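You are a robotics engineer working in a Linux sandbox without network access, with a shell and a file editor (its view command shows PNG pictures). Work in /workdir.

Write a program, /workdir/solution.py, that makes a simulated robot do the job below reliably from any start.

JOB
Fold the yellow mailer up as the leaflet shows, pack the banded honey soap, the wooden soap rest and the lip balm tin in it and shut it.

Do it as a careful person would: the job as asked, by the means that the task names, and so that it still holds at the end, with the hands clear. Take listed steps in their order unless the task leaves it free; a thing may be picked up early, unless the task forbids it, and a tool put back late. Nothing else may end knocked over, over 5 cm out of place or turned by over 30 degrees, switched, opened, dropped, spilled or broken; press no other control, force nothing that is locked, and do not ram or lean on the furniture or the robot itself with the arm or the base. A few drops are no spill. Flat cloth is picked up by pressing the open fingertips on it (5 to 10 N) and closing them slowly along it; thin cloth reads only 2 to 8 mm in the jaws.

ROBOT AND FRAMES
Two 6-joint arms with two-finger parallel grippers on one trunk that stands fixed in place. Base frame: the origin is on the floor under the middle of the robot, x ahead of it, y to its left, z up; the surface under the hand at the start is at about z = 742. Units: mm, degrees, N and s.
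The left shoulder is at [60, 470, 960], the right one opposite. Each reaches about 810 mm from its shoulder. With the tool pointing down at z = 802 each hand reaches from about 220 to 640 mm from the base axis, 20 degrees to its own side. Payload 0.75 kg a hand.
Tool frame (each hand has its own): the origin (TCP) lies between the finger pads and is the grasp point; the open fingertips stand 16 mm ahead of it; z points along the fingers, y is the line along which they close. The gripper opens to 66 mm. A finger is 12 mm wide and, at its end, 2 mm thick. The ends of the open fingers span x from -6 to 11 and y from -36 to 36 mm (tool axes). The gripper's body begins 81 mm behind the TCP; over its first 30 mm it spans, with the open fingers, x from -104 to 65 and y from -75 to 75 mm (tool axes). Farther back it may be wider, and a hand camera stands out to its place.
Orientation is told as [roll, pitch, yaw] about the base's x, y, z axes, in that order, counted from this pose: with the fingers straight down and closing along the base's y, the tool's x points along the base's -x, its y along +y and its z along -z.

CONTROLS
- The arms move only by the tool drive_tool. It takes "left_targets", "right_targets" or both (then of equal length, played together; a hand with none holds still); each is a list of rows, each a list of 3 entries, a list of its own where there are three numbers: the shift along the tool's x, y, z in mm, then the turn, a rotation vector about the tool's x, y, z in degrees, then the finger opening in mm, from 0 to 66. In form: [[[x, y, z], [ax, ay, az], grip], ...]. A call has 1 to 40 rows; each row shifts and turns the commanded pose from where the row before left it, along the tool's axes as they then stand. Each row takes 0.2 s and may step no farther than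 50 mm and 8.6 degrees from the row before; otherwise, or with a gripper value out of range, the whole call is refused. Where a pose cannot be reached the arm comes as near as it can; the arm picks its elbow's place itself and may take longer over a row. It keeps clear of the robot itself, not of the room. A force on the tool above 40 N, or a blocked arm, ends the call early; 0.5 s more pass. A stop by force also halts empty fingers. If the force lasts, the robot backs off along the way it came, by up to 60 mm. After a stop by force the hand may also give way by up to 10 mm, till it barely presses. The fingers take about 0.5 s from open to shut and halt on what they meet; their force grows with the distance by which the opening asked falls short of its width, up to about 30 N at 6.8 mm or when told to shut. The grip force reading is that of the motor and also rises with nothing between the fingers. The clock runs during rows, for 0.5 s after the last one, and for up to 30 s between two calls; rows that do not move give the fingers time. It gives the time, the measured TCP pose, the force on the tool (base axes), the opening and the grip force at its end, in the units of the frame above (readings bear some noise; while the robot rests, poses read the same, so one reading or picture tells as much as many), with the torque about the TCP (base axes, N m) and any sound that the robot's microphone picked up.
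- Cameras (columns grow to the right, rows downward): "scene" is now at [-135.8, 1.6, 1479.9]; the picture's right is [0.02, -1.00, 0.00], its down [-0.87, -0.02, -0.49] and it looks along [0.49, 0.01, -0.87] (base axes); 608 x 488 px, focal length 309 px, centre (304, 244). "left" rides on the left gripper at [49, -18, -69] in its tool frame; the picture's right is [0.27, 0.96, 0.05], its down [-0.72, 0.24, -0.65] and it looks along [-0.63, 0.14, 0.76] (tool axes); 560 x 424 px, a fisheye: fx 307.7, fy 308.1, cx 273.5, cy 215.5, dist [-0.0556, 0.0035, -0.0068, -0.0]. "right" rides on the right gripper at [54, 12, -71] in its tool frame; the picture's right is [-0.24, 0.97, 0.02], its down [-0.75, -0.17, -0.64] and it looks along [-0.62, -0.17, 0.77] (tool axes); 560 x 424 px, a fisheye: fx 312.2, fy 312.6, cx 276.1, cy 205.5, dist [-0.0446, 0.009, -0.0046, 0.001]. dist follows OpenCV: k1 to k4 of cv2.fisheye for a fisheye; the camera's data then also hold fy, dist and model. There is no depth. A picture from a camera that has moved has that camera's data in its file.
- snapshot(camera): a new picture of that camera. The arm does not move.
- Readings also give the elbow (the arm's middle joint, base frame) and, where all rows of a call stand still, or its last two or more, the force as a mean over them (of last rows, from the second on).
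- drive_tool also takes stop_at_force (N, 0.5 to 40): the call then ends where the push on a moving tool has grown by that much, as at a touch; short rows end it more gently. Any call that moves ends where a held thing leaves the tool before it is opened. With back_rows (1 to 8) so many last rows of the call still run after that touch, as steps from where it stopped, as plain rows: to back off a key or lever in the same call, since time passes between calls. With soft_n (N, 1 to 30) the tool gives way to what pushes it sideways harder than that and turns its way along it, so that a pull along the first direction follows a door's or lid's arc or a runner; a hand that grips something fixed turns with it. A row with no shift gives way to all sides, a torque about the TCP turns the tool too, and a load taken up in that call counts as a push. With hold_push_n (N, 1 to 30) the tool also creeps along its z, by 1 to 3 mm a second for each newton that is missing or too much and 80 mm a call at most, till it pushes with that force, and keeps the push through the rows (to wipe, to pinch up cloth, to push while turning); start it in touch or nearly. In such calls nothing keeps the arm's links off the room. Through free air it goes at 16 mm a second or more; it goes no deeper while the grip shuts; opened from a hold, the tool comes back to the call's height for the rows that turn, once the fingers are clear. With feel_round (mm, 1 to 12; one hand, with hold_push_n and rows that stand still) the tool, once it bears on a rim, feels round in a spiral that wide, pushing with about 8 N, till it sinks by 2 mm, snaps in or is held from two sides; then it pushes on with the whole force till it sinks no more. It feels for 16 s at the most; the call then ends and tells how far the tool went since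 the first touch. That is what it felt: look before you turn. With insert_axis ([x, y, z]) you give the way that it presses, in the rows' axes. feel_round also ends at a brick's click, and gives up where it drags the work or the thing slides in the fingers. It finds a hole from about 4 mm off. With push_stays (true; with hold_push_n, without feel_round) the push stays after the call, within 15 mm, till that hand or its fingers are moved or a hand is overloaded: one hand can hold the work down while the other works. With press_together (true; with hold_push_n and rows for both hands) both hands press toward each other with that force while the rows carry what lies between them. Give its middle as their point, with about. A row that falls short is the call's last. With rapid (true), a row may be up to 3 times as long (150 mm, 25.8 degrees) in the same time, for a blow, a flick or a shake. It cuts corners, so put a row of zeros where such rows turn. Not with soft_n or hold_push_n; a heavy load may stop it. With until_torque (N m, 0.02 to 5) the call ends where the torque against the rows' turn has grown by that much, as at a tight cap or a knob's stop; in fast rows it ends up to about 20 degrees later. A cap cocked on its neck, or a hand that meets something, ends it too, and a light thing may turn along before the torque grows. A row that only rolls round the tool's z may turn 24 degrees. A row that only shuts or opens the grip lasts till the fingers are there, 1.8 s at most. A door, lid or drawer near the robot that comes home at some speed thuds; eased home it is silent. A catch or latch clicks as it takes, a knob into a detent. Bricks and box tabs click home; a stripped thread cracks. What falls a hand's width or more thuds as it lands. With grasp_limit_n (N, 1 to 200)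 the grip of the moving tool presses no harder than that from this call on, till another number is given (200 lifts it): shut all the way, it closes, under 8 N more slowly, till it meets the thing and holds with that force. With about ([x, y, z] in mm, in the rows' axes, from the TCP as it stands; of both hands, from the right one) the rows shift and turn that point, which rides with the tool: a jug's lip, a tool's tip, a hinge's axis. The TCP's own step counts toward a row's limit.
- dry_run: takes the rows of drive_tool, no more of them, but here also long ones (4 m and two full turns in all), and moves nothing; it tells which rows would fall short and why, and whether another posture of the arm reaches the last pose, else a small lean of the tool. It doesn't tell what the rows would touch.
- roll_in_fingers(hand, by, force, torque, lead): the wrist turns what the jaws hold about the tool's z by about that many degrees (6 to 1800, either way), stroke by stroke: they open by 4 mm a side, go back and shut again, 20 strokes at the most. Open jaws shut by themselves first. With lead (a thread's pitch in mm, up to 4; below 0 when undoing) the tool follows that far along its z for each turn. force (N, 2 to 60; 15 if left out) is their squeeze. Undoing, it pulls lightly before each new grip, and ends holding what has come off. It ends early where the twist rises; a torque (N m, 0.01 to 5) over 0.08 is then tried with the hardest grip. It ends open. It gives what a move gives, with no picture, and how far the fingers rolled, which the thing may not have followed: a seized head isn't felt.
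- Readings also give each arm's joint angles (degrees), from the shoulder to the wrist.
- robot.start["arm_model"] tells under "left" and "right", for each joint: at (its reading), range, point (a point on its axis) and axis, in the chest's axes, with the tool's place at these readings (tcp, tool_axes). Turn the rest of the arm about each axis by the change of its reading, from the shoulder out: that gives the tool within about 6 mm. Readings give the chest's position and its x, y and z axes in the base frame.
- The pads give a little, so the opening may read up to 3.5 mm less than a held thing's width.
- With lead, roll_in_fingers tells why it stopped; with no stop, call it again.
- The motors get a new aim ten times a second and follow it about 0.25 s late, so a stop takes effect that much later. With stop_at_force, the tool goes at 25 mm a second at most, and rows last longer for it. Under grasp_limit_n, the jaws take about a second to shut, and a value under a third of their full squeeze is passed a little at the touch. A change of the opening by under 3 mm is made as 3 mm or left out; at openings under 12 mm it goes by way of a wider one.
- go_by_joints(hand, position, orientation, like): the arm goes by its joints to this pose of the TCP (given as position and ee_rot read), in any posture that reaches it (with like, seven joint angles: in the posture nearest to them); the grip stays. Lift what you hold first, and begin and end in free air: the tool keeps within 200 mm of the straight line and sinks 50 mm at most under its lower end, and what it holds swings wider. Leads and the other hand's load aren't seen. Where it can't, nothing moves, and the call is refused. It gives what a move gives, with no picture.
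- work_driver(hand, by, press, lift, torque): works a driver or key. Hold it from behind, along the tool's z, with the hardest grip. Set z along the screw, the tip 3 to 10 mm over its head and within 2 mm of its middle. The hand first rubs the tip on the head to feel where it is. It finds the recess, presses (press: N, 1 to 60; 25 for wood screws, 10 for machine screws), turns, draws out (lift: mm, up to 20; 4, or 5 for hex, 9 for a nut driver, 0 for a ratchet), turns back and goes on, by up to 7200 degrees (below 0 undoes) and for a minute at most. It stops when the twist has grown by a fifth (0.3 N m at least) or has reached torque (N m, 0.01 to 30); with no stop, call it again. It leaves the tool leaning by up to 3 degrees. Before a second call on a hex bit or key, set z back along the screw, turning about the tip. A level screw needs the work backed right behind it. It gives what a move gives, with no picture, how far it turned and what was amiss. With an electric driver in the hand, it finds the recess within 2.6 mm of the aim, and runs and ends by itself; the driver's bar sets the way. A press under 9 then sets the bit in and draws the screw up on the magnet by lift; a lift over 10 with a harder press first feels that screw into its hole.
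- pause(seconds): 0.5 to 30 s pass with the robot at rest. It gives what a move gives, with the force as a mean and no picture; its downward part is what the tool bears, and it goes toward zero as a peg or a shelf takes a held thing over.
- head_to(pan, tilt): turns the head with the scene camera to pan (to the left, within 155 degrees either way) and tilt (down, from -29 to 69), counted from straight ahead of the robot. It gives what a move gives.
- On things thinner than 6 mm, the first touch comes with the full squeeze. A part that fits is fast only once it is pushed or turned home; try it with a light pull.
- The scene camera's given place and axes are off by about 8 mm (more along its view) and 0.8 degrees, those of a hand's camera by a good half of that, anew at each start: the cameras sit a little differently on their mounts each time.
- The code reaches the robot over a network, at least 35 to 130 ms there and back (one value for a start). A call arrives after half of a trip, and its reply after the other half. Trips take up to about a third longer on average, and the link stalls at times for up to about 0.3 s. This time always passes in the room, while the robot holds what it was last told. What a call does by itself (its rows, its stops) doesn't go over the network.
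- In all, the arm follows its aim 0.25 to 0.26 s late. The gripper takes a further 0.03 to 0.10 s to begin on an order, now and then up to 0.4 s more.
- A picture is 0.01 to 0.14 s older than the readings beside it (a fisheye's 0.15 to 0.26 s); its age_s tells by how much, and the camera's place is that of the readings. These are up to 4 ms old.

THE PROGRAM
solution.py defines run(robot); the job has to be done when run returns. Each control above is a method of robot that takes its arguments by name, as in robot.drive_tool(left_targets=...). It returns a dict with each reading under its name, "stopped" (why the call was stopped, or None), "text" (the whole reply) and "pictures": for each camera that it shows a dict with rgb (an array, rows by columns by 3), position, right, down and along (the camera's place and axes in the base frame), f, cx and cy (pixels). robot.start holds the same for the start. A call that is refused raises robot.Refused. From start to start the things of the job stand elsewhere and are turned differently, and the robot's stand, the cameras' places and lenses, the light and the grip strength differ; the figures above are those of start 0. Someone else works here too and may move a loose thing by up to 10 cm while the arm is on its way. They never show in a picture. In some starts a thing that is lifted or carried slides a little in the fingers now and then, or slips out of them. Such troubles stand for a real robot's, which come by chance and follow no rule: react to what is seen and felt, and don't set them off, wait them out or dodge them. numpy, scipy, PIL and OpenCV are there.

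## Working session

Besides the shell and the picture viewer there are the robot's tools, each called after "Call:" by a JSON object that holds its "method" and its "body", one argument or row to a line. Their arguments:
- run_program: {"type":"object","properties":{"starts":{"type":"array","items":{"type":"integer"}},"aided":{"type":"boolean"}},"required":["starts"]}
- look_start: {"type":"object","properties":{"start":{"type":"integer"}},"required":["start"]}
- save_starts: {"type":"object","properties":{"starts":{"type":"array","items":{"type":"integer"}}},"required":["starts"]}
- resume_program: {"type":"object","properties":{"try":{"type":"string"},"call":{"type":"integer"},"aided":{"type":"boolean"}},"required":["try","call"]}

Start 0 reads:
time: 0.0
left_position: [343.2, 79.7, 1033.6]
left_ee_rot: [0.8, 0.5, -0.2]
left_wrist_force: [-0.8, 0.5, -0.3]
left_moment: [0.01, 0.02, -0.01]
left_grip_width: 66.1
left_finger_force: 0.1
left_joint angles: [54.0, 26.5, 0.0, 57.5, 0.0, 97.0, 53.8]
left_elbow: [170.0, 318.0, 1201.8]
right_position: [336.0, -248.2, 1078.4]
right_ee_rot: [-0.5, 0.6, 0.1]
right_wrist_force: [-0.3, -0.4, 0.3]
right_moment: [-0.05, -0.01, 0.0]
right_grip_width: 66.1
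right_finger_force: 0.1
right_joint angles: [38.8, -0.4, 0.0, 87.0, 0.0, 94.2, 38.6]
right_elbow: [105.2, -434.1, 1259.9]
chest position: [0.0, 0.1, 960.0]
chest axes: [[1.0, 0.0, 0.0], [0.0, 1.0, 0.0], [0.0, 0.0, 1.0]]
head pan, tilt: [1.2, 60.5]
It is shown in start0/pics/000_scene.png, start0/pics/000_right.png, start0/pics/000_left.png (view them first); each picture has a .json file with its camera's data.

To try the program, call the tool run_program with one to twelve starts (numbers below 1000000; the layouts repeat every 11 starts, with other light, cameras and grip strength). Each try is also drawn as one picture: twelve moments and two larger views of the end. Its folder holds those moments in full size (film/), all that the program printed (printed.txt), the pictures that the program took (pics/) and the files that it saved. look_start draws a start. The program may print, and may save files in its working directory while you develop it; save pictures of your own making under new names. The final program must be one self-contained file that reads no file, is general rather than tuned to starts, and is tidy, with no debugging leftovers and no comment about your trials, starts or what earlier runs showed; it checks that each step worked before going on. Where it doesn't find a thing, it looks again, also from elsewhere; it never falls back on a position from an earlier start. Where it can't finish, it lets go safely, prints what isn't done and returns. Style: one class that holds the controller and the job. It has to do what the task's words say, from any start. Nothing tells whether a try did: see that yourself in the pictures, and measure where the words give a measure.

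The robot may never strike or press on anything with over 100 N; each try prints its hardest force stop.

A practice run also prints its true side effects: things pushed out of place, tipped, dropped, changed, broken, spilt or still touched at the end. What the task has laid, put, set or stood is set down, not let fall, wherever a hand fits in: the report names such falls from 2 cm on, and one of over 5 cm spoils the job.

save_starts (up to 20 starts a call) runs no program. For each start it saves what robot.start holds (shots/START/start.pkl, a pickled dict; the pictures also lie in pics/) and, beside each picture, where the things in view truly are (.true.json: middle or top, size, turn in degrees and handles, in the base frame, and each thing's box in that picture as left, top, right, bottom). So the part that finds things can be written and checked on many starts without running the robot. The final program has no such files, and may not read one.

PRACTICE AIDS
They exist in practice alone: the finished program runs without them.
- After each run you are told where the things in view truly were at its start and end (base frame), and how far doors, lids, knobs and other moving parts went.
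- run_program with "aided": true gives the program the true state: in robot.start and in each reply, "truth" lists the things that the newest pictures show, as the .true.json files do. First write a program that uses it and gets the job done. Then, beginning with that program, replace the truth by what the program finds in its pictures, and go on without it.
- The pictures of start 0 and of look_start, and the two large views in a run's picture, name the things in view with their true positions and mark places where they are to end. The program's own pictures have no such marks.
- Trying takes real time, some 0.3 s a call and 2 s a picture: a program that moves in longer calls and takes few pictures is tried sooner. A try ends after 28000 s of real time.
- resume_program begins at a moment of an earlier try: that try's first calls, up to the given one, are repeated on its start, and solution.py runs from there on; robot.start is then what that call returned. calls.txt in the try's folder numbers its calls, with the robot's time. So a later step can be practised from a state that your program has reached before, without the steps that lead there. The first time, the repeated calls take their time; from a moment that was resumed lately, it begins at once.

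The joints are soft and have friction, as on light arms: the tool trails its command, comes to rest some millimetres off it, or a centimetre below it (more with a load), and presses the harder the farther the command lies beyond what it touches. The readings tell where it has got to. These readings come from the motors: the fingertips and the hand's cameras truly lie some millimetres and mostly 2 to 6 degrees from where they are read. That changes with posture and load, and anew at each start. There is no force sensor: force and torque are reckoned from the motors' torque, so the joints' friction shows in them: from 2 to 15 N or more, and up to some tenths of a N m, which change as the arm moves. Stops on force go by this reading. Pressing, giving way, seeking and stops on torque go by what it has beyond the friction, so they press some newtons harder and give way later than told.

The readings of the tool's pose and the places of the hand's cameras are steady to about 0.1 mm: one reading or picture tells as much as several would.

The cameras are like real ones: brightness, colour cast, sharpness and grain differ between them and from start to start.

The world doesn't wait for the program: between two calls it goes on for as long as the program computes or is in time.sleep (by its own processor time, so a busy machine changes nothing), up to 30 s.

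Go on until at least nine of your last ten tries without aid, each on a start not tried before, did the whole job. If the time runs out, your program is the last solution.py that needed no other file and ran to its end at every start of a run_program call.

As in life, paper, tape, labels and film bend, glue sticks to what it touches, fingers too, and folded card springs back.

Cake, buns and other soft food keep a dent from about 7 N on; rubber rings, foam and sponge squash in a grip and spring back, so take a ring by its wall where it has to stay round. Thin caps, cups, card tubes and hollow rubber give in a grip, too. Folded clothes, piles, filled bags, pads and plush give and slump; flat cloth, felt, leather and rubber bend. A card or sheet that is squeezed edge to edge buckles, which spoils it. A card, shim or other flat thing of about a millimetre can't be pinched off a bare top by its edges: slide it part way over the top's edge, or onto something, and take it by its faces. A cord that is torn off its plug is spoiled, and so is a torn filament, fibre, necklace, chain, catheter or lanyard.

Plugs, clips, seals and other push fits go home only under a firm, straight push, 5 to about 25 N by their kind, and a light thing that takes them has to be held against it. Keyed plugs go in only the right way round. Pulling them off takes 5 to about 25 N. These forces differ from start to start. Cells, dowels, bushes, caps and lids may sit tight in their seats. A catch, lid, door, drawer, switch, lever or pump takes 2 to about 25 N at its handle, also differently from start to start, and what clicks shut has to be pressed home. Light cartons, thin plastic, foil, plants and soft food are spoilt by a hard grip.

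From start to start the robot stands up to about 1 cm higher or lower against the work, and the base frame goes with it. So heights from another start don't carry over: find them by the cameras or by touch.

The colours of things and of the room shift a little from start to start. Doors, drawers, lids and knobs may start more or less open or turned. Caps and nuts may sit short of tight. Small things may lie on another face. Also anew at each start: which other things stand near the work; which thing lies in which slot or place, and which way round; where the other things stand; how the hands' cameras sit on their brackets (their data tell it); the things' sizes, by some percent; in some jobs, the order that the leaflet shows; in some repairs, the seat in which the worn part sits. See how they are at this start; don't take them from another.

```bash
cd /workdir && ls -laR . | head -50 && cat start0/pics/*.json; nproc; python3 -V
```

```text
.:
total 16
drwxr-xr-x  4 agent agent 4096 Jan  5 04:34 .
drwxr-xr-x 22 root  root  4096 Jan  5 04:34 ..
drwxr-xr-x  2 agent agent 4096 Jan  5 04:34 pics
drwxr-xr-x  3 agent agent 4096 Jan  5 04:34 start0

./pics:
total 8
drwxr-xr-x 2 agent agent 4096 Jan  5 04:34 .
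drwxr-xr-x 4 agent agent 4096 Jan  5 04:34 ..

./start0:
total 12
drwxr-xr-x 3 agent agent 4096 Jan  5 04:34 .
drwxr-xr-x 4 agent agent 4096 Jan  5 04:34 ..
drwxr-xr-x 2 agent agent 4096 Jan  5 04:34 pics

./start0/pics:
total 956
drwxr-xr-x 2 agent agent   4096 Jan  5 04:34 .
drwxr-xr-x 3 agent agent   4096 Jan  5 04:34 ..
-rw-r--r-- 1 agent agent    270 Jan  1  1970 000_left.json
-rw-r--r-- 1 agent agent 311300 Jan  1  1970 000_left.png
-rw-r--r-- 1 agent agent    274 Jan  1  1970 000_right.json
-rw-r--r-- 1 agent agent 283637 Jan  1  1970 000_right.png
-rw-r--r-- 1 agent agent    194 Jan  1  1970 000_scene.json
-rw-r--r-- 1 agent agent 353103 Jan  1  1970 000_scene.png
{"position": [293.6, 60.8, 1102.5], "right": [-0.2714, 0.9617, -0.0392], "down": [0.7295, 0.2321, 0.6434], "along": [0.6278, 0.146, -0.7645], "f": 307.7, "cx": 273.5, "cy": 215.5, "fy": 308.1, "dist": [-0.0556, 0.0035, -0.0068, -0.0], "model": "fisheye", "age_s": 0.228}{"position": [282.8, -236.3, 1149.0], "right": [0.2412, 0.9699, -0.0324], "down": [0.7556, -0.1668, 0.6334], "along": [0.6091, -0.1773, -0.7731], "f": 312.2, "cx": 276.1, "cy": 205.5, "fy": 312.6, "dist": [-0.0446, 0.009, -0.0046, 0.001], "model": "fisheye", "age_s": 0.176}{"position": [-135.8, 1.6, 1479.9], "right": [0.0217, -0.9998, 0.0], "down": [-0.8704, -0.0189, -0.4921], "along": [0.492, 0.0107, -0.8706], "f": 309.0, "cx": 304.0, "cy": 244.0, "age_s": 0.048}2
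Python 3.13.15
```

View /workdir/start0/pics/000_scene.png

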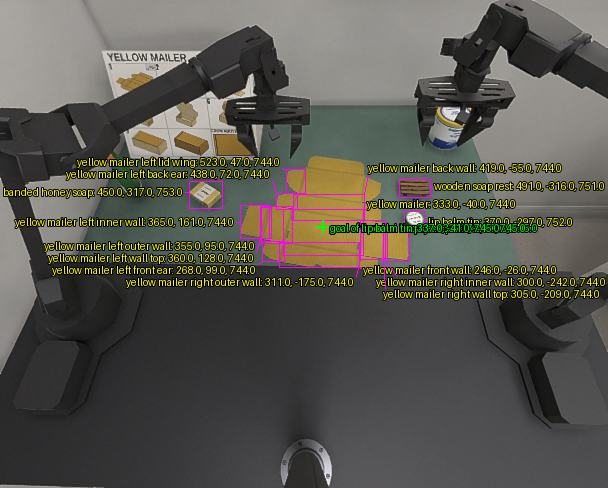

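View /workdir/start0/pics/000_right.png

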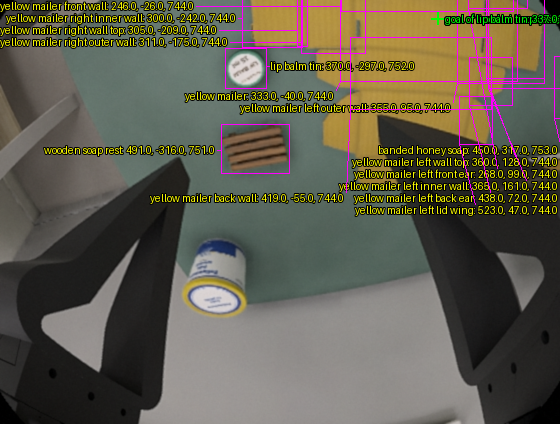

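View /workdir/start0/pics/000_left.png

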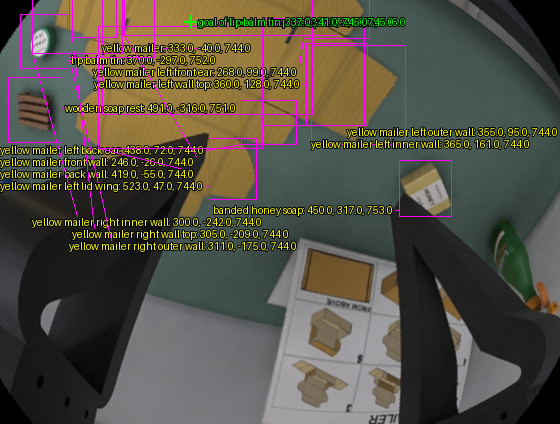

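Call:
{"method": "save_starts", "body": {
  "starts": [0,1,2,3,4,5,6,7,8,9,10,11,12,13,14,15,16,17,18,19]
}}

```text
shots/0: start.pkl, pics/000_scene.true.json, pics/000_right.true.json, pics/000_left.true.json
shots/1: start.pkl, pics/000_scene.true.json, pics/000_right.true.json, pics/000_left.true.json
shots/2: start.pkl, pics/000_scene.true.json, pics/000_right.true.json, pics/000_left.true.json
shots/3: start.pkl, pics/000_scene.true.json, pics/000_right.true.json, pics/000_left.true.json
shots/4: start.pkl, pics/000_scene.true.json, pics/000_right.true.json, pics/000_left.true.json
shots/5: start.pkl, pics/000_scene.true.json, pics/000_right.true.json, pics/000_left.true.json
shots/6: start.pkl, pics/000_scene.true.json, pics/000_right.true.json, pics/000_left.true.json
shots/7: start.pkl, pics/000_scene.true.json, pics/000_right.true.json, pics/000_left.true.json
shots/8: start.pkl, pics/000_scene.true.json, pics/000_right.true.json, pics/000_left.true.json
shots/9: start.pkl, pics/000_scene.true.json, pics/000_right.true.json, pics/000_left.true.json
shots/10: start.pkl, pics/000_scene.true.json, pics/000_right.true.json, pics/000_left.true.json
shots/11: start.pkl, pics/000_scene.true.json, pics/000_right.true.json, pics/000_left.true.json
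shots/12: start.pkl, pics/000_scene.true.json, pics/000_right.true.json, pics/000_left.true.json
shots/13: start.pkl, pics/000_scene.true.json, pics/000_right.true.json, pics/000_left.true.json
shots/14: start.pkl, pics/000_scene.true.json, pics/000_right.true.json, pics/000_left.true.json
shots/15: start.pkl, pics/000_scene.true.json, pics/000_right.true.json, pics/000_left.true.json
shots/16: start.pkl, pics/000_scene.true.json, pics/000_right.true.json, pics/000_left.true.json
shots/17: start.pkl, pics/000_scene.true.json, pics/000_right.true.json, pics/000_left.true.json
shots/18: start.pkl, pics/000_scene.true.json, pics/000_right.true.json, pics/000_left.true.json
shots/19: start.pkl, pics/000_scene.true.json, pics/000_right.true.json, pics/000_left.true.json
```

```bash
cd /workdir && ls -R shots/0; cat shots/0/pics/000_scene.true.json; python3 -c "
import pickle
d=pickle.load(open('shots/0/start.pkl','rb'))
for k,v in d.items():
    if k!='pictures': print(k,v)
    else:
        for c,p in v.items(): print(c,{a:(b if a!='rgb' else b.shape) for a,b in p.items()})
"; pip list 2>/dev/null
```

```text
shots/0:
pics
start.pkl

shots/0/pics:
000_left.json
000_left.png
000_left.true.json
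000_right.json
000_right.png
000_right.true.json
000_scene.json
000_scene.png
000_scene.true.json
{"time_s": 0.0, "things": [{"name": "yellow mailer", "centre": [333.0, -40.0, 744.0], "size": [212.0, 114.0, 3.0], "yaw": -99.0, "tilt": 0, "foot_top_z": [742.0, 745.0], "box": [283, 209, 363, 255]}, {"name": "banded honey soap", "centre": [450.0, 317.0, 753.0], "size": [79.0, 55.0, 22.0], "yaw": 56.0, "tilt": 0, "foot_top_z": [742.0, 765.0], "box": [189, 181, 222, 208]}, {"name": "yellow mailer inside", "top": [337.0, -41.0, 745.0], "size": [167.0, 87.0], "yaw": -99.0}, {"name": "wooden soap rest", "centre": [491.0, -316.0, 751.0], "size": [86.0, 57.0, 17.0], "yaw": 89.0, "tilt": 0, "foot_top_z": [742.0, 759.0], "box": [399, 179, 430, 197]}, {"name": "lip balm tin", "centre": [370.0, -297.0, 752.0], "size": [51.0, 51.0, 19.0], "yaw": -73.0, "tilt": 0, "foot_top_z": [742.0, 761.0], "box": [404, 211, 424, 229]}, {"name": "yellow mailer left outer wall", "centre": [355.0, 95.0, 744.0], "moves": "turns", "axis": [0.99, -0.16, 0.0], "pivot": [350.0, 64.0, 744.0], "now": -0.0, "shut_open": [90.0, 0.0], "box": [261, 206, 292, 243]}, {"name": "yellow mailer left wall top", "centre": [360.0, 128.0, 744.0], "moves": "turns", "axis": [0.99, -0.16, 0.0], "pivot": [359.0, 124.0, 744.0], "now": 0.0, "shut_open": [90.0, 0.0], "box": [260, 207, 271, 238]}, {"name": "yellow mailer left front ear", "centre": [268.0, 99.0, 744.0], "handles": [[275.0, 117.0, 744.0]], "moves": "turns", "axis": [0.99, -0.16, 0.0], "pivot": [262.0, 75.0, 744.0], "now": -0.0, "shut_open": [90.0, 0.0], "box": [262, 241, 284, 261]}, {"name": "yellow mailer left inner wall", "centre": [365.0, 161.0, 744.0], "handles": [[369.0, 183.0, 744.0]], "moves": "turns", "axis": [0.99, -0.16, 0.0], "pivot": [361.0, 131.0, 744.0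], "now": 0.0, "shut_open": [90.0, 0.0], "box": [240, 205, 269, 238]}, {"name": "yellow mailer left back ear", "centre": [438.0, 72.0, 744.0], "handles": [[437.0, 91.0, 744.0]], "moves": "turns", "axis": [0.99, -0.16, 0.0], "pivot": [436.0, 47.0, 744.0], "now": 0.0, "shut_open": [90.0, 0.0], "box": [276, 193, 297, 209]}, {"name": "yellow mailer front wall", "centre": [246.0, -26.0, 744.0], "moves": "turns", "axis": [0.16, 0.99, 0.0], "pivot": [276.0, -31.0, 744.0], "now": 0.0, "shut_open": [90.0, 0.0], "box": [279, 242, 359, 267]}, {"name": "yellow mailer back wall", "centre": [419.0, -55.0, 744.0], "moves": "turns", "axis": [-0.16, -0.99, 0.0], "pivot": [389.0, -50.0, 744.0], "now": -0.0, "shut_open": [90.0, 0.0], "box": [293, 194, 364, 220]}, {"name": "yellow mailer right inner wall", "centre": [300.0, -242.0, 744.0], "handles": [[296.0, -264.0, 744.0]], "moves": "turns", "axis": [-0.99, 0.16, 0.0], "pivot": [305.0, -212.0, 744.0], "now": 0.0, "shut_open": [90.0, 0.0], "box": [385, 225, 409, 261]}, {"name": "yellow mailer right wall top", "centre": [305.0, -209.0, 744.0], "moves": "turns", "axis": [-0.99, 0.16, 0.0], "pivot": [306.0, -205.0, 744.0], "now": 0.0, "shut_open": [90.0, 0.0], "box": [383, 224, 387, 258]}, {"name": "yellow mailer right outer wall", "centre": [311.0, -175.0, 744.0], "moves": "turns", "axis": [-0.99, 0.16, 0.0], "pivot": [315.0, -145.0, 744.0], "now": 0.0, "shut_open": [90.0, 0.0], "box": [360, 220, 385, 259]}, {"name": "yellow mailer left lid wing", "centre": [523.0, 47.0, 744.0], "handles": [[538.0, 66.0, 744.0]], "moves": "turns", "axis": [0.99, -0.16, 0.0], "pivot": [517.0, 25.0, 744.0], "now": 0.0, "shut_open": [90.0, 0.0], "box": [286, 169, 305, 193]}]}stopped None
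text time: 0.0
left_position: [343.2, 79.7, 1033.6]
left_ee_rot: [0.8, 0.5, -0.2]
left_wrist_force: [-0.8, 0.5, -0.3]
left_moment: [0.01, 0.02, -0.01]
left_grip_width: 66.1
left_finger_force: 0.1
left_joint angles: [54.0, 26.5, 0.0, 57.5, 0.0, 97.0, 53.8]
left_elbow: [170.0, 318.0, 1201.8]
right_position: [336.0, -248.2, 1078.4]
right_ee_rot: [-0.5, 0.6, 0.1]
right_wrist_force: [-0.3, -0.4, 0.3]
right_moment: [-0.05, -0.01, 0.0]
right_grip_width: 66.1
right_finger_force: 0.1
right_joint angles: [38.8, -0.4, 0.0, 87.0, 0.0, 94.2, 38.6]
right_elbow: [105.2, -434.1, 1259.9]
chest position: [0.0, 0.1, 960.0]
chest axes: [[1.0, 0.0, 0.0], [0.0, 1.0, 0.0], [0.0, 0.0, 1.0]]
head pan, tilt: [1.2, 60.5]
time 0.0
left_position [343.2, 79.7, 1033.6]
left_ee_rot [0.8, 0.5, -0.2]
left_wrist_force [-0.8, 0.5, -0.3]
left_moment [0.01, 0.02, -0.01]
left_grip_width 66.1
left_finger_force 0.1
left_joint angles [54.0, 26.5, 0.0, 57.5, 0.0, 97.0, 53.8]
left_elbow [170.0, 318.0, 1201.8]
right_position [336.0, -248.2, 1078.4]
right_ee_rot [-0.5, 0.6, 0.1]
right_wrist_force [-0.3, -0.4, 0.3]
right_moment [-0.05, -0.01, 0.0]
right_grip_width 66.1
right_finger_force 0.1
right_joint angles [38.8, -0.4, 0.0, 87.0, 0.0, 94.2, 38.6]
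right_elbow [105.2, -434.1, 1259.9]
chest position [0.0, 0.1, 960.0]
chest axes [[1.0, 0.0, 0.0], [0.0, 1.0, 0.0], [0.0, 0.0, 1.0]]
head pan, tilt [1.2, 60.5]
scene {'position': array([-135.8,    1.6, 1479.9]), 'right': array([ 0.0217, -0.9998,  0.    ]), 'down': array([-0.8704, -0.0189, -0.4921]), 'along': array([ 0.492 ,  0.0107, -0.8706]), 'f': 309.0, 'cx': 304.0, 'cy': 244.0, 'age_s': 0.048, 'rgb': (488, 608, 3)}
right {'position': array([ 282.8, -236.3, 1149. ]), 'right': array([ 0.2412,  0.9699, -0.0324]), 'down': array([ 0.7556, -0.1668,  0.6334]), 'along': array([ 0.6091, -0.1773, -0.7731]), 'f': 312.2, 'cx': 276.1, 'cy': 205.5, 'fy': 312.6, 'dist': array([-0.0446,  0.009 , -0.0046,  0.001 ]), 'model': 'fisheye', 'age_s': 0.176, 'rgb': (424, 560, 3)}
left {'position': array([ 293.6,   60.8, 1102.5]), 'right': array([-0.2714,  0.9617, -0.0392]), 'down': array([0.7295, 0.2321, 0.6434]), 'along': array([ 0.6278,  0.146 , -0.7645]), 'f': 307.7, 'cx': 273.5, 'cy': 215.5, 'fy': 308.1, 'dist': array([-0.0556,  0.0035, -0.0068, -0.    ]), 'model': 'fisheye', 'age_s': 0.228, 'rgb': (424, 560, 3)}
arm_model {'left': {'at': [54.05, 26.5, 0.0, 57.49, -0.02, 97.0, 53.78], 'range': [[-175.0, 175.0], [-104.0, 70.0], [0.0, 0.0], [2.0, 178.0], [-175.0, 175.0], [-105.0, 126.0], [-175.0, 175.0]], 'point': [[60.0, 470.0, -48.0], [60.0, 470.0, 0.0], [60.0, 470.0, 0.0], [169.9, 318.5, 241.9], [286.7, 157.5, 262.8], [345.1, 77.0, 273.3], [344.0, 78.5, 168.6]], 'axis': [[0.0, 0.0, -1.0], [0.8095, 0.5871, 0.0], [0.0, 0.0, 0.0], [0.8095, 0.5871, 0.0], [-0.5839, 0.805, -0.1047], [0.8095, 0.5872, 0.0004], [0.0098, -0.0142, 0.9999]], 'slides': [False, False, False, False, False, False, False], 'tcp': [343.2, 79.8, 73.6], 'tool_axes': [[-1.0, 0.0038, 0.009], [0.0039, 0.9999, 0.0142], [-0.009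, 0.0142, -0.9999]]}, 'right': {'at': [38.78, -0.41, 0.0, 87.04, -0.01, 94.19, 38.64], 'range': [[-175.0, 175.0], [-104.0, 70.0], [0.0, 0.0], [2.0, 178.0], [-175.0, 175.0], [-105.0, 126.0], [-175.0, 175.0]], 'point': [[60.0, -470.0, -48.1], [60.0, -470.0, 0.0], [60.0, -470.0, 0.0], [104.7, -434.1, 300.4], [260.4, -309.0, 312.2], [338.2, -246.5, 318.1], [337.1, -247.4, 213.3]], 'axis': [[0.0, 0.0, 1.0], [-0.6263, 0.7796, 0.0], [0.0, 0.0, 0.0], [-0.6263, 0.7796, 0.0], [0.7782, 0.6252, 0.0588], [-0.6263, 0.7796, -0.0001], [-0.011, -0.009, -0.9999]], 'slides': [False, False, False, False, False, False, False], 'tcp': [336.1, -248.3, 118.3], 'tool_axes': [[-0.9999, -0.0015, 0.0102], [-0.0016, 1.0, -0.009], [-0.0102, -0.009, -0.9999]]}}
```

```bash
cd /workdir && mkdir -p view && python3 -c "
from PIL import Image
W=Image.new('RGB',(4*480,3*330))
for i in range(12):
    im=Image.open(f'shots/{i}/pics/000_scene.png').crop((64,10,544,340))
    W.paste(im,((i%4)*480,(i//4)*330))
W.save('view/all.png')
"
```

```text
(no output)
```

View /workdir/view/all.png

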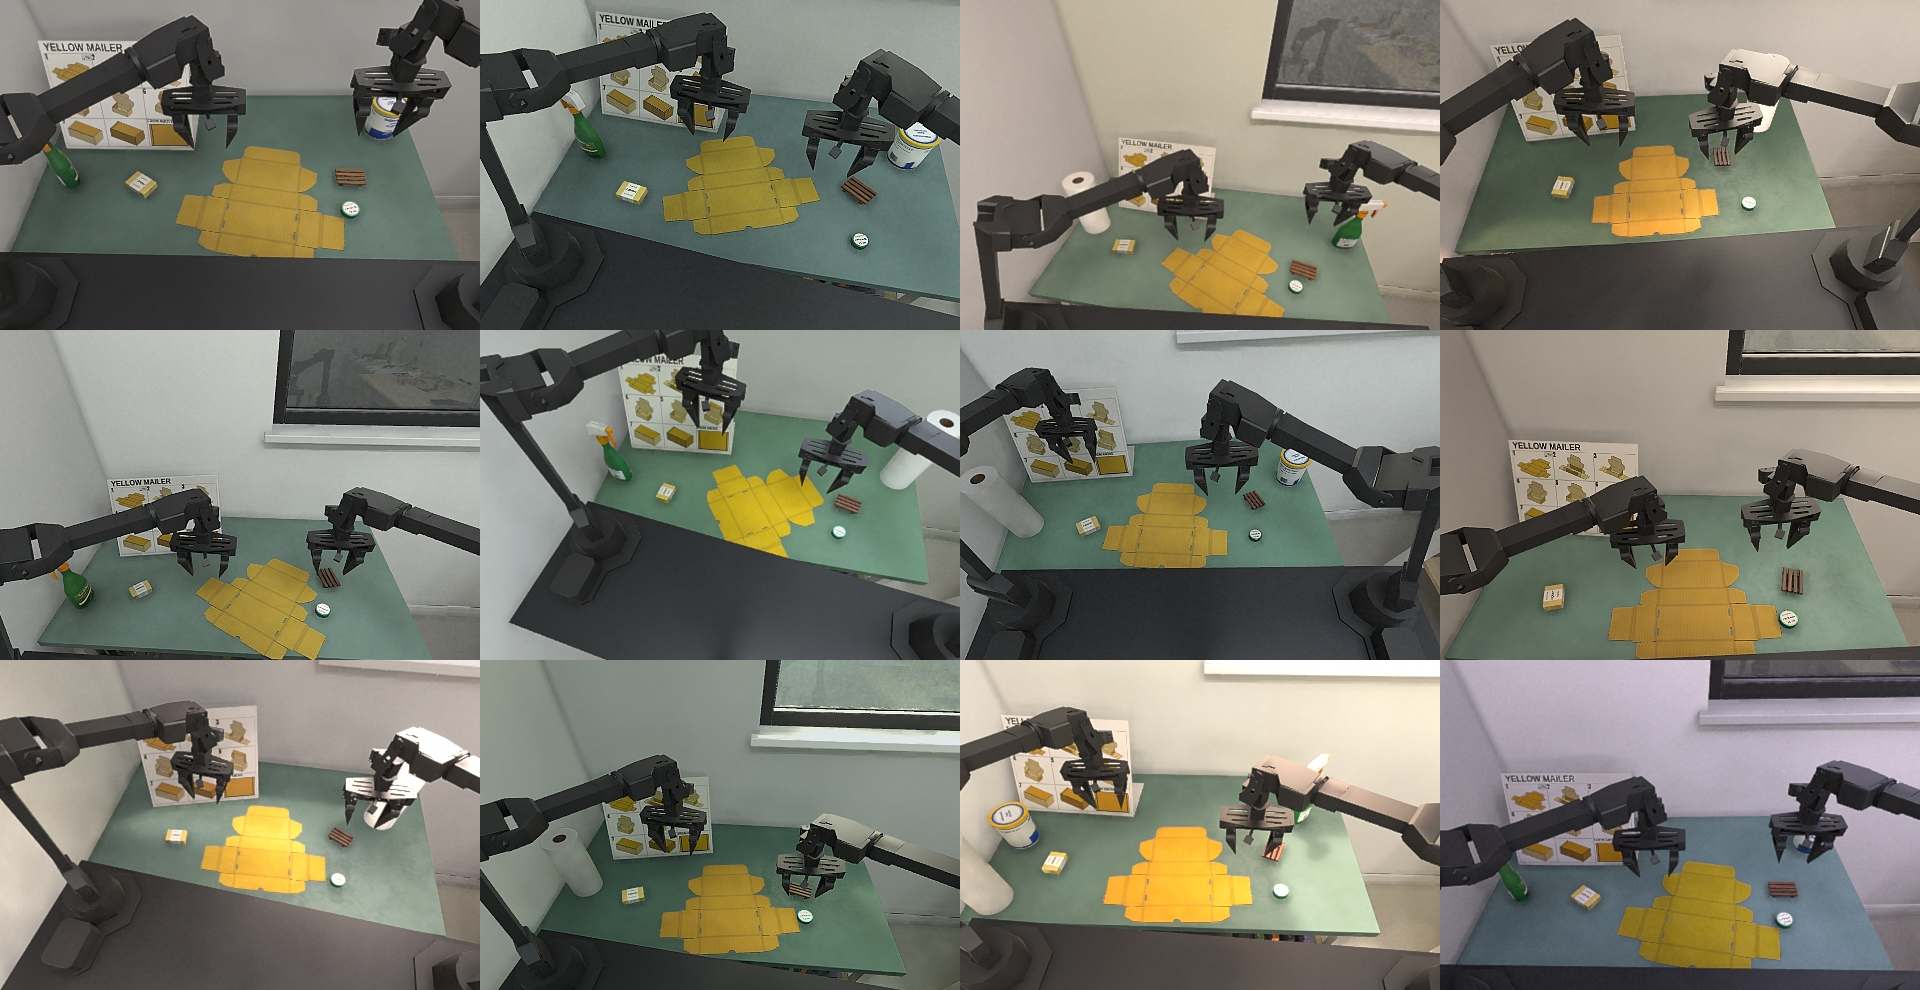

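```bash
cd /workdir && cat > /tmp/a.py <<'E'
import json,pickle
for i in range(20):
    T={}
    for c in ['scene','left','right']:
        for t in json.load(open(f'shots/{i}/pics/000_{c}.true.json'))['things']: T[t['name']]=t
    d=pickle.load(open(f'shots/{i}/start.pkl','rb'))
    print(i,d['left_position'],d['right_position'],d['head pan, tilt'],d['pictures']['scene']['position'],d['pictures']['scene']['f'],d['pictures']['scene']['rgb'].shape, d['chest position'])
    for n,t in T.items():
        if 'size' in t: print('    ',n,t.get('centre',t.get('top')),t['size'],t['yaw'],t.get('tilt'),t.get('foot_top_z'))
    if i in (1,3):
        for n,t in T.items():
            if 'size' not in t: print('       ',{k:v for k,v in t.items() if k!='box'})
E
python3 /tmp/a.py; python3 -c "
import importlib
for m in ['numpy','scipy','cv2','PIL','mujoco','matplotlib','torch','sklearn','skimage','numba']:
    try: print(m, importlib.import_module(m).__version__)
    except Exception as e: print(m,'no')
"; which gcc g++ cc; free -g
```

```text
0 [343.2, 79.7, 1033.6] [336.0, -248.2, 1078.4] [1.2, 60.5] [-135.8    1.6 1479.9] 309.0 (488, 608, 3) [0.0, 0.1, 960.0]
     yellow mailer [333.0, -40.0, 744.0] [212.0, 114.0, 3.0] -99.0 0 [742.0, 745.0]
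     banded honey soap [450.0, 317.0, 753.0] [79.0, 55.0, 22.0] 56.0 0 [742.0, 765.0]
     yellow mailer inside [337.0, -41.0, 745.0] [167.0, 87.0] -99.0 None None
     wooden soap rest [491.0, -316.0, 751.0] [86.0, 57.0, 17.0] 89.0 0 [742.0, 759.0]
     lip balm tin [370.0, -297.0, 752.0] [51.0, 51.0, 19.0] -73.0 0 [742.0, 761.0]
1 [371.3, 189.4, 1022.1] [344.2, -75.8, 1017.4] [15.9, 59.1] [-136.7   20.1 1481.6] 315.9 (488, 608, 3) [0.1, 0.0, 959.8]
     yellow mailer [423.0, 119.0, 744.0] [210.0, 99.0, 3.0] -65.0 0 [742.0, 745.0]
     banded honey soap [352.0, 433.0, 753.0] [76.0, 53.0, 21.0] 85.0 0 [742.0, 763.0]
     yellow mailer inside [426.0, 121.0, 745.0] [166.0, 73.0] -65.0 None None
     wooden soap rest [537.0, -208.0, 751.0] [87.0, 57.0, 18.0] -123.0 0 [742.0, 760.0]
     lip balm tin [364.0, -221.0, 751.0] [45.0, 45.0, 18.0] -66.0 0 [742.0, 760.0]
        {'name': 'yellow mailer left outer wall', 'centre': [366.0, 241.0, 744.0], 'moves': 'turns', 'axis': [0.91, 0.42, 0.0], 'pivot': [379.0, 215.0, 744.0], 'now': -0.0, 'shut_open': [90.0, 0.0]}
        {'name': 'yellow mailer right front ear', 'centre': [405.0, -26.0, 744.0], 'handles': [[416.0, -40.0, 744.0]], 'moves': 'turns', 'axis': [-0.91, -0.42, 0.0], 'pivot': [394.0, -7.0, 744.0], 'now': -0.0, 'shut_open': [90.0, 0.0]}
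        {'name': 'yellow mailer left front ear', 'centre': [301.0, 199.0, 744.0], 'handles': [[297.0, 216.0, 744.0]], 'moves': 'turns', 'axis': [0.91, 0.42, 0.0], 'pivot': [308.0, 178.0, 744.0], 'now': -0.0, 'shut_open': [90.0, 0.0]}
        {'name': 'yellow mailer left wall top', 'centre': [353.0, 270.0, 744.0], 'moves': 'turns', 'axis': [0.91, 0.42, 0.0], 'pivot': [354.0, 267.0, 744.0], 'now': 0.0, 'shut_open': [90.0, 0.0]}
        {'name': 'yellow mailer left back ear', 'centre': [441.0, 264.0, 744.0], 'handles': [[430.0, 278.0, 744.0]], 'moves': 'turns', 'axis': [0.91, 0.42, 0.0], 'pivot': [452.0, 245.0, 744.0], 'now': 0.0, 'shut_open': [90.0, 0.0]}
        {'name': 'yellow mailer front wall', 'centre': [352.0, 86.0, 744.0], 'moves': 'turns', 'axis': [-0.42, 0.91, 0.0], 'pivot': [378.0, 98.0, 744.0], 'now': -0.0, 'shut_open': [90.0, 0.0]}
        {'name': 'yellow mailer left inner wall', 'centre': [339.0, 299.0, 744.0], 'handles': [[331.0, 318.0, 744.0]], 'moves': 'turns', 'axis': [0.91, 0.42, 0.0], 'pivot': [351.0, 273.0, 744.0], 'now': 0.0, 'shut_open': [90.0, 0.0]}
        {'name': 'yellow mailer back wall', 'centre': [495.0, 153.0, 744.0], 'moves': 'turns', 'axis': [0.42, -0.91, 0.0], 'pivot': [468.0, 140.0, 744.0], 'now': -0.0, 'shut_open': [90.0, 0.0]}
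        {'name': 'yellow mailer right outer wall', 'centre': [480.0, -3.0, 744.0], 'moves': 'turns', 'axis': [-0.91, -0.42, 0.0], 'pivot': [468.0, 24.0, 744.0], 'now': -0.0, 'shut_open': [90.0, 0.0]}
        {'name': 'yellow mailer right wall top', 'centre': [494.0, -32.0, 744.0], 'moves': 'turns', 'axis': [-0.91, -0.42, 0.0], 'pivot': [492.0, -29.0, 744.0], 'now': 0.0, 'shut_open': [90.0, 0.0]}
        {'name': 'yellow mailer right inner wall', 'centre': [507.0, -61.0, 744.0], 'handles': [[516.0, -79.0, 744.0]], 'moves': 'turns', 'axis': [-0.91, -0.42, 0.0], 'pivot': [495.0, -35.0, 744.0], 'now': 0.0, 'shut_open': [90.0, 0.0]}
2 [284.3, 47.5, 1042.0] [369.9, -303.3, 1035.6] [3.5, 47.2] [-120.6    5.3 1498.2] 246.6 (488, 608, 3) [-0.1, 0.0, 960.0]
     yellow mailer [325.0, -35.0, 741.0] [191.0, 111.0, 3.0] -122.0 0 [739.0, 742.0]
     banded honey soap [470.0, 340.0, 750.0] [78.0, 55.0, 22.0] -89.0 0 [739.0, 761.0]
     yellow mailer inside [328.0, -37.0, 742.0] [147.0, 84.0] -122.0 None None
     wooden soap rest [403.0, -341.0, 748.0] [88.0, 58.0, 17.0] -111.0 0 [739.0, 756.0]
     lip balm tin [329.0, -299.0, 748.0] [48.0, 48.0, 18.0] -118.0 0 [739.0, 757.0]
3 [331.7, 121.3, 1055.3] [322.2, -142.7, 1008.2] [-4.6, 63.0] [-139.3   -5.5 1476.9] 262.2 (488, 608, 3) [0.2, -0.2, 959.9]
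     yellow mailer [354.0, 41.0, 741.0] [186.0, 112.0, 3.0] -91.0 0 [739.0, 742.0]
     banded honey soap [450.0, 353.0, 751.0] [75.0, 53.0, 23.0] -13.0 0 [739.0, 762.0]
     yellow mailer inside [359.0, 41.0, 742.0] [142.0, 86.0] -91.0 None None
     wooden soap rest [540.0, -209.0, 747.0] [85.0, 56.0, 16.0] -3.0 0 [739.0, 755.0]
     lip balm tin [330.0, -267.0, 748.0] [46.0, 46.0, 18.0] -117.0 0 [739.0, 758.0]
        {'name': 'yellow mailer right inner wall', 'centre': [353.0, -140.0, 741.0], 'handles': [[352.0, -158.0, 741.0]], 'moves': 'turns', 'axis': [-1.0, 0.01, 0.0], 'pivot': [353.0, -113.0, 741.0], 'now': 0.0, 'shut_open': [90.0, 0.0]}
        {'name': 'yellow mailer right wall top', 'centre': [353.0, -110.0, 741.0], 'moves': 'turns', 'axis': [-1.0, 0.01, 0.0], 'pivot': [353.0, -106.0, 741.0], 'now': 0.0, 'shut_open': [90.0, 0.0]}
        {'name': 'yellow mailer right outer wall', 'centre': [353.0, -80.0, 741.0], 'moves': 'turns', 'axis': [-1.0, 0.01, 0.0], 'pivot': [353.0, -52.0, 741.0], 'now': -0.0, 'shut_open': [90.0, 0.0]}
        {'name': 'yellow mailer right front ear', 'centre': [271.0, -73.0, 741.0], 'handles': [[274.0, -92.0, 741.0]], 'moves': 'turns', 'axis': [-1.0, 0.01, 0.0], 'pivot': [270.0, -48.0, 741.0], 'now': -0.0, 'shut_open': [90.0, 0.0]}
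        {'name': 'yellow mailer right back ear', 'centre': [435.0, -75.0, 741.0], 'handles': [[432.0, -93.0, 741.0]], 'moves': 'turns', 'axis': [-1.0, 0.01, 0.0], 'pivot': [437.0, -50.0, 741.0], 'now': 0.0, 'shut_open': [90.0, 0.0]}
        {'name': 'yellow mailer left outer wall', 'centre': [356.0, 161.0, 741.0], 'moves': 'turns', 'axis': [1.0, -0.01, 0.0], 'pivot': [355.0, 134.0, 741.0], 'now': -0.0, 'shut_open': [90.0, 0.0]}
        {'name': 'yellow mailer left wall top', 'centre': [356.0, 191.0, 741.0], 'moves': 'turns', 'axis': [1.0, -0.01, 0.0], 'pivot': [356.0, 188.0, 741.0], 'now': 0.0, 'shut_open': [90.0, 0.0]}
        {'name': 'yellow mailer left front ear', 'centre': [274.0, 156.0, 741.0], 'handles': [[277.0, 175.0, 741.0]], 'moves': 'turns', 'axis': [1.0, -0.01, 0.0], 'pivot': [272.0, 131.0, 741.0], 'now': -0.0, 'shut_open': [90.0, 0.0]}
        {'name': 'yellow mailer left inner wall', 'centre': [356.0, 221.0, 741.0], 'handles': [[357.0, 240.0, 741.0]], 'moves': 'turns', 'axis': [1.0, -0.01, 0.0], 'pivot': [356.0, 195.0, 741.0], 'now': 0.0, 'shut_open': [90.0, 0.0]}
        {'name': 'yellow mailer front wall', 'centre': [271.0, 42.0, 741.0], 'moves': 'turns', 'axis': [0.01, 1.0, 0.0], 'pivot': [298.0, 41.0, 741.0], 'now': 0.0, 'shut_open': [90.0, 0.0]}
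        {'name': 'yellow mailer left back ear', 'centre': [438.0, 154.0, 741.0], 'handles': [[435.0, 173.0, 741.0]], 'moves': 'turns', 'axis': [1.0, -0.01, 0.0], 'pivot': [439.0, 130.0, 741.0], 'now': 0.0, 'shut_open': [90.0, 0.0]}
4 [331.0, 121.6, 1011.9] [366.7, -198.3, 1003.6] [4.1, 45.7] [-119.2    6.3 1500.5] 263.7 (488, 608, 3) [0.0, 0.1, 960.2]
     yellow mailer [389.0, -14.0, 750.0] [199.0, 106.0, 3.0] -120.0 0 [748.0, 751.0]
     banded honey soap [460.0, 401.0, 759.0] [70.0, 49.0, 22.0] 129.0 0 [748.0, 771.0]
     yellow mailer inside [393.0, -16.0, 751.0] [155.0, 79.0] -120.0 None None
     wooden soap rest [558.0, -280.0, 757.0] [90.0, 59.0, 17.0] 13.0 0 [748.0, 765.0]
     lip balm tin [410.0, -237.0, 758.0] [49.0, 49.0, 19.0] -116.0 0 [748.0, 767.0]
5 [355.7, 218.3, 1064.0] [343.3, -75.8, 968.7] [18.4, 67.7] [-148.8   19.2 1471.5] 233.3 (488, 608, 3) [0.0, 0.1, 960.1]
     yellow mailer [359.0, 96.0, 743.0] [186.0, 113.0, 3.0] -140.0 0 [741.0, 744.0]
     banded honey soap [340.0, 411.0, 752.0] [69.0, 49.0, 22.0] -4.0 0 [741.0, 763.0]
     yellow mailer inside [361.0, 92.0, 744.0] [141.0, 86.0] -140.0 None None
     wooden soap rest [499.0, -245.0, 750.0] [86.0, 56.0, 18.0] -101.0 0 [741.0, 759.0]
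     lip balm tin [368.0, -230.0, 750.0] [44.0, 44.0, 17.0] -104.0 0 [742.0, 758.0]
6 [469.9, 352.2, 991.3] [284.6, -43.3, 1046.9] [0.1, 62.9] [-1.3900e+02  2.0000e-01  1.4769e+03] 237.4 (488, 608, 3) [0.0, -0.1, 960.0]
     yellow mailer [333.0, 129.0, 747.0] [200.0, 112.0, 3.0] -94.0 0 [745.0, 748.0]
     banded honey soap [392.0, 418.0, 756.0] [76.0, 53.0, 22.0] 119.0 0 [745.0, 767.0]
     yellow mailer inside [337.0, 128.0, 748.0] [156.0, 86.0] -94.0 None None
     wooden soap rest [506.0, -208.0, 754.0] [81.0, 53.0, 18.0] 25.0 0 [745.0, 763.0]
     lip balm tin [343.0, -194.0, 754.0] [46.0, 46.0, 18.0] -85.0 0 [745.0, 763.0]
     kitchen roll [406.0, 653.0, 860.0] [112.0, 112.0, 230.0] -84.0 0 [745.0, 975.0]
7 [346.5, 63.7, 978.2] [354.5, -218.6, 1004.1] [-3.2, 49.5] [-122.8   -4.8 1494.9] 315.6 (488, 608, 3) [-0.0, -0.0, 960.1]
     yellow mailer [315.0, -46.0, 746.0] [210.0, 110.0, 3.0] -92.0 0 [744.0, 747.0]
     banded honey soap [414.0, 356.0, 756.0] [75.0, 52.0, 22.0] 8.0 0 [744.0, 767.0]
     yellow mailer inside [320.0, -46.0, 747.0] [165.0, 84.0] -92.0 None None
     wooden soap rest [434.0, -347.0, 753.0] [89.0, 58.0, 17.0] 163.0 0 [744.0, 762.0]
     lip balm tin [307.0, -301.0, 753.0] [49.0, 49.0, 17.0] -76.0 0 [744.0, 762.0]
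8 [370.5, 242.5, 986.0] [379.0, -171.5, 984.9] [13.6, 64.4] [-142.9   15.5 1475.2] 252.7 (488, 608, 3) [-0.1, 0.1, 960.1]
     yellow mailer [359.0, 61.0, 737.0] [193.0, 109.0, 3.0] -83.0 0 [736.0, 739.0]
     banded honey soap [392.0, 392.0, 746.0] [71.0, 50.0, 20.0] 99.0 0 [736.0, 756.0]
     yellow mailer inside [363.0, 61.0, 739.0] [148.0, 82.0] -83.0 None None
     wooden soap rest [529.0, -192.0, 744.0] [80.0, 52.0, 16.0] -116.0 0 [736.0, 752.0]
     lip balm tin [343.0, -193.0, 745.0] [47.0, 47.0, 19.0] -103.0 0 [736.0, 755.0]
9 [360.2, 211.3, 1047.5] [332.4, -116.2, 977.3] [11.0, 50.8] [-125.7   15.9 1493. ] 257.9 (488, 608, 3) [-0.2, -0.0, 960.1]
     yellow mailer [364.0, 71.0, 732.0] [212.0, 111.0, 3.0] -77.0 0 [731.0, 734.0]
     banded honey soap [410.0, 439.0, 742.0] [78.0, 55.0, 22.0] 116.0 0 [731.0, 753.0]
     yellow mailer inside [368.0, 72.0, 734.0] [168.0, 84.0] -77.0 None None
     wooden soap rest [544.0, -169.0, 740.0] [78.0, 51.0, 18.0] -102.0 0 [731.0, 749.0]
     lip balm tin [427.0, -184.0, 739.0] [51.0, 51.0, 17.0] -75.0 0 [731.0, 748.0]
10 [452.8, 295.8, 983.6] [344.7, -71.3, 962.6] [5.2, 57.7] [-132.6    6.7 1483.4] 295.8 (488, 608, 3) [0.2, -0.0, 960.0]
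     yellow mailer [368.0, 118.0, 733.0] [205.0, 110.0, 3.0] -85.0 0 [731.0, 734.0]
     banded honey soap [434.0, 523.0, 742.0] [73.0, 51.0, 23.0] 175.0 0 [731.0, 754.0]
     yellow mailer inside [373.0, 118.0, 734.0] [161.0, 84.0] -85.0 None None
     wooden soap rest [546.0, -174.0, 740.0] [86.0, 56.0, 17.0] -18.0 0 [731.0, 749.0]
     lip balm tin [383.0, -188.0, 741.0] [45.0, 45.0, 19.0] -109.0 0 [731.0, 750.0]
11 [344.0, 74.6, 994.5] [374.3, -255.5, 1011.3] [1.7, 50.9] [-124.3    2.5 1492.8] 293.1 (488, 608, 3) [-0.1, 0.1, 960.1]
     yellow mailer [333.0, -40.0, 744.0] [212.0, 114.0, 3.0] -99.0 0 [742.0, 745.0]
     banded honey soap [450.0, 317.0, 753.0] [79.0, 55.0, 22.0] 56.0 0 [742.0, 765.0]
     yellow mailer inside [337.0, -41.0, 745.0] [167.0, 87.0] -99.0 None None
     wooden soap rest [491.0, -316.0, 751.0] [86.0, 57.0, 17.0] 89.0 0 [742.0, 759.0]
     lip balm tin [370.0, -297.0, 752.0] [51.0, 51.0, 19.0] -73.0 0 [742.0, 761.0]
12 [313.9, 161.0, 1037.8] [279.3, -70.4, 1066.8] [8.7, 43.9] [-118.2   13.5 1503.4] 241.1 (488, 608, 3) [-0.0, -0.1, 960.0]
     yellow mailer [423.0, 119.0, 744.0] [210.0, 99.0, 3.0] -65.0 0 [742.0, 745.0]
     banded honey soap [352.0, 433.0, 753.0] [76.0, 53.0, 21.0] 85.0 0 [742.0, 763.0]
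     yellow mailer inside [426.0, 121.0, 745.0] [166.0, 73.0] -65.0 None None
     wooden soap rest [537.0, -208.0, 751.0] [87.0, 57.0, 18.0] -123.0 0 [742.0, 760.0]
     lip balm tin [364.0, -221.0, 751.0] [45.0, 45.0, 18.0] -66.0 0 [742.0, 760.0]
13 [286.0, 33.7, 1071.9] [399.4, -288.5, 982.9] [-1.6, 56.8] [-131.1   -2.2 1484.7] 312.6 (488, 608, 3) [0.0, -0.0, 959.9]
     yellow mailer [325.0, -35.0, 741.0] [191.0, 111.0, 3.0] -122.0 0 [739.0, 742.0]
     banded honey soap [470.0, 340.0, 750.0] [78.0, 55.0, 22.0] -89.0 0 [739.0, 761.0]
     yellow mailer inside [328.0, -37.0, 742.0] [147.0, 84.0] -122.0 None None
     wooden soap rest [403.0, -341.0, 748.0] [88.0, 58.0, 17.0] -111.0 0 [739.0, 756.0]
     lip balm tin [329.0, -299.0, 748.0] [48.0, 48.0, 18.0] -118.0 0 [739.0, 757.0]
     surface cleaner bottle [544.0, -536.0, 852.0] [99.0, 52.0, 225.0] 90.0 0 [739.0, 964.0]
14 [336.6, 105.9, 1048.5] [367.7, -194.8, 969.6] [16.6, 59.9] [-137.9   20.6 1480.7] 242.8 (488, 608, 3) [0.2, 0.0, 959.9]
     yellow mailer [354.0, 41.0, 741.0] [186.0, 112.0, 3.0] -91.0 0 [739.0, 742.0]
     banded honey soap [450.0, 354.0, 751.0] [75.0, 53.0, 23.0] -13.0 0 [739.0, 762.0]
     yellow mailer inside [359.0, 41.0, 742.0] [142.0, 86.0] -91.0 None None
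     wooden soap rest [540.0, -209.0, 747.0] [85.0, 56.0, 16.0] -3.0 0 [739.0, 755.0]
     lip balm tin [330.0, -267.0, 748.0] [46.0, 46.0, 18.0] -117.0 0 [739.0, 758.0]
15 [331.8, 119.2, 1022.3] [312.7, -164.1, 1078.4] [9.3, 53.0] [-127.6   13.1 1489.8] 273.2 (488, 608, 3) [0.0, 0.0, 960.1]
     yellow mailer [389.0, -14.0, 750.0] [199.0, 106.0, 3.0] -120.0 0 [748.0, 751.0]
     banded honey soap [460.0, 401.0, 759.0] [70.0, 49.0, 22.0] 129.0 0 [748.0, 771.0]
     yellow mailer inside [393.0, -16.0, 751.0] [155.0, 79.0] -120.0 None None
     wooden soap rest [558.0, -280.0, 757.0] [90.0, 59.0, 17.0] 13.0 0 [748.0, 765.0]
     lip balm tin [410.0, -237.0, 758.0] [49.0, 49.0, 19.0] -116.0 0 [748.0, 767.0]
16 [350.9, 225.3, 1028.1] [332.8, -115.2, 1023.2] [17.5, 52.4] [-129.7   24.4 1490.5] 271.4 (488, 608, 3) [-0.1, -0.0, 960.1]
     yellow mailer [359.0, 95.0, 743.0] [186.0, 113.0, 3.0] -140.0 0 [741.0, 744.0]
     banded honey soap [340.0, 411.0, 752.0] [69.0, 49.0, 22.0] -4.0 0 [741.0, 763.0]
     yellow mailer inside [361.0, 92.0, 744.0] [141.0, 86.0] -140.0 None None
     wooden soap rest [499.0, -246.0, 750.0] [86.0, 56.0, 18.0] -101.0 0 [741.0, 759.0]
     lip balm tin [368.0, -230.0, 750.0] [44.0, 44.0, 17.0] -104.0 0 [742.0, 758.0]
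17 [427.7, 251.7, 1008.2] [345.2, -66.3, 1009.5] [10.3, 63.1] [-140.4   12.1 1476.6] 301.6 (488, 608, 3) [0.1, -0.1, 960.0]
     yellow mailer [333.0, 129.0, 747.0] [200.0, 112.0, 3.0] -94.0 0 [745.0, 748.0]
     banded honey soap [392.0, 418.0, 756.0] [76.0, 53.0, 22.0] 119.0 0 [745.0, 767.0]
     yellow mailer inside [337.0, 128.0, 748.0] [156.0, 86.0] -94.0 None None
     wooden soap rest [506.0, -208.0, 754.0] [81.0, 53.0, 18.0] 25.0 0 [745.0, 763.0]
     lip balm tin [343.0, -194.0, 754.0] [46.0, 46.0, 18.0] -85.0 0 [745.0, 763.0]
18 [345.5, 68.3, 987.3] [344.4, -234.7, 1012.1] [-0.1, 45.1] [-1.1840e+02 -1.0000e-01  1.5015e+03] 249.7 (488, 608, 3) [-0.3, 0.1, 959.9]
     yellow mailer [315.0, -46.0, 746.0] [210.0, 110.0, 3.0] -92.0 0 [744.0, 747.0]
     banded honey soap [414.0, 356.0, 756.0] [75.0, 52.0, 22.0] 8.0 0 [744.0, 767.0]
     yellow mailer inside [320.0, -46.0, 747.0] [165.0, 84.0] -92.0 None None
     wooden soap rest [434.0, -347.0, 753.0] [89.0, 58.0, 17.0] 163.0 0 [744.0, 762.0]
     lip balm tin [307.0, -301.0, 753.0] [49.0, 49.0, 17.0] -76.0 0 [744.0, 762.0]
19 [423.7, 227.3, 979.2] [275.4, -84.7, 1070.9] [8.4, 54.8] [-129.5   11.4 1487.2] 304.3 (488, 608, 3) [-0.0, 0.0, 960.1]
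     yellow mailer [359.0, 61.0, 737.0] [193.0, 109.0, 3.0] -83.0 0 [736.0, 739.0]
     banded honey soap [392.0, 392.0, 746.0] [71.0, 50.0, 20.0] 99.0 0 [736.0, 756.0]
     yellow mailer inside [363.0, 61.0, 739.0] [148.0, 82.0] -83.0 None None
     wooden soap rest [529.0, -192.0, 744.0] [80.0, 52.0, 16.0] -116.0 0 [736.0, 752.0]
     lip balm tin [343.0, -193.0, 745.0] [47.0, 47.0, 19.0] -103.0 0 [736.0, 755.0]
     mailer leaflet [679.0, 371.0, 868.0] [420.0, 193.0, 265.0] -70.0 0 [736.0, 1001.0]
numpy 2.3.5
scipy 1.16.1
cv2 4.12.0
PIL 12.3.0
mujoco 3.10.0
matplotlib no
torch no
sklearn no
skimage no
numba no
               total        used        free      shared  buff/cache   available
Mem:               3           0           3           0           0           3
Swap:              0           0           0which: no gcc in (/usr/local/sbin:/usr/local/bin:/usr/sbin:/usr/bin:/sbin:/bin)
which: no g++ in (/usr/local/sbin:/usr/local/bin:/usr/sbin:/usr/bin:/sbin:/bin)
which: no cc in (/usr/local/sbin:/usr/local/bin:/usr/sbin:/usr/bin:/sbin:/bin)
```

```bash
cd /workdir && cat > solution.py <<'E'
import numpy as np, pickle
from scipy.spatial.transform import Rotation as Rot
from PIL import Image
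R0=np.diag([-1.,1,-1])
def rpy(e): return Rot.from_euler('xyz',e,degrees=True).as_matrix()@R0
def run(robot):
    s=robot.start
    cmd={h:[np.array(s[h+'_position']),rpy(s[h+'_ee_rot'])] for h in ('left','right')}
    def go(h,p,e,g=66,step=40):
        p=np.array(p,float);R=rpy(e);p0,Ra=cmd[h]
        rv=Rot.from_matrix(Ra.T@R).as_rotvec(degrees=True)
        n=int(max(1,np.ceil(np.linalg.norm(p-p0)/step),np.ceil(np.linalg.norm(rv)/8)))
        rows=[];Rc=Ra
        for i in range(n):
            rows.append([list(Rc.T@(p-p0)/n),list(rv/n),g]);Rc=Rc@Rot.from_rotvec(rv/n,degrees=True).as_matrix()
        r=robot.drive_tool(**{h+'_targets':rows})
        cmd[h]=[p,R]
        print('CMD',h,p,e); print(r['text']); print(list(r.keys()), list(r['pictures'].keys()))
        return r
    print([a for a in dir(robot) if not a.startswith('_')])
    go('left',[480,310,930],[0,-40,0])
    r=robot.snapshot(camera='left'); print(r['text'],list(r.keys()))
    go('left',[560,380,940],[0,-40,0])
    r=robot.snapshot(camera='left')
    go('left',[560,240,940],[0,-40,0])
    r=robot.snapshot(camera='left')
    go('left',[560,240,860],[0,-40,0])
    r=robot.snapshot(camera='left')
    go('left',[560,380,860],[0,-40,0])
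    r=robot.snapshot(camera='left')
    go('left',[350,50,900],[0,35,0])
    r=robot.snapshot(camera='left')
    go('left',[350,80,820],[0,35,0])
    r=robot.snapshot(camera='left')
    go('left',[350,80,820],[0,35,0],0)
    r=robot.snapshot(camera='left')
    go('left',[300,500,1000],[0,0,0])
    go('right',[300,-500,1000],[0,0,0])
    r=robot.head_to(pan=5,tilt=50)
    print(r['text'],list(r['pictures'].keys()))
    r=robot.snapshot(camera='scene')
    print(r.get('truth'))
E
```

```text
(no output)
```

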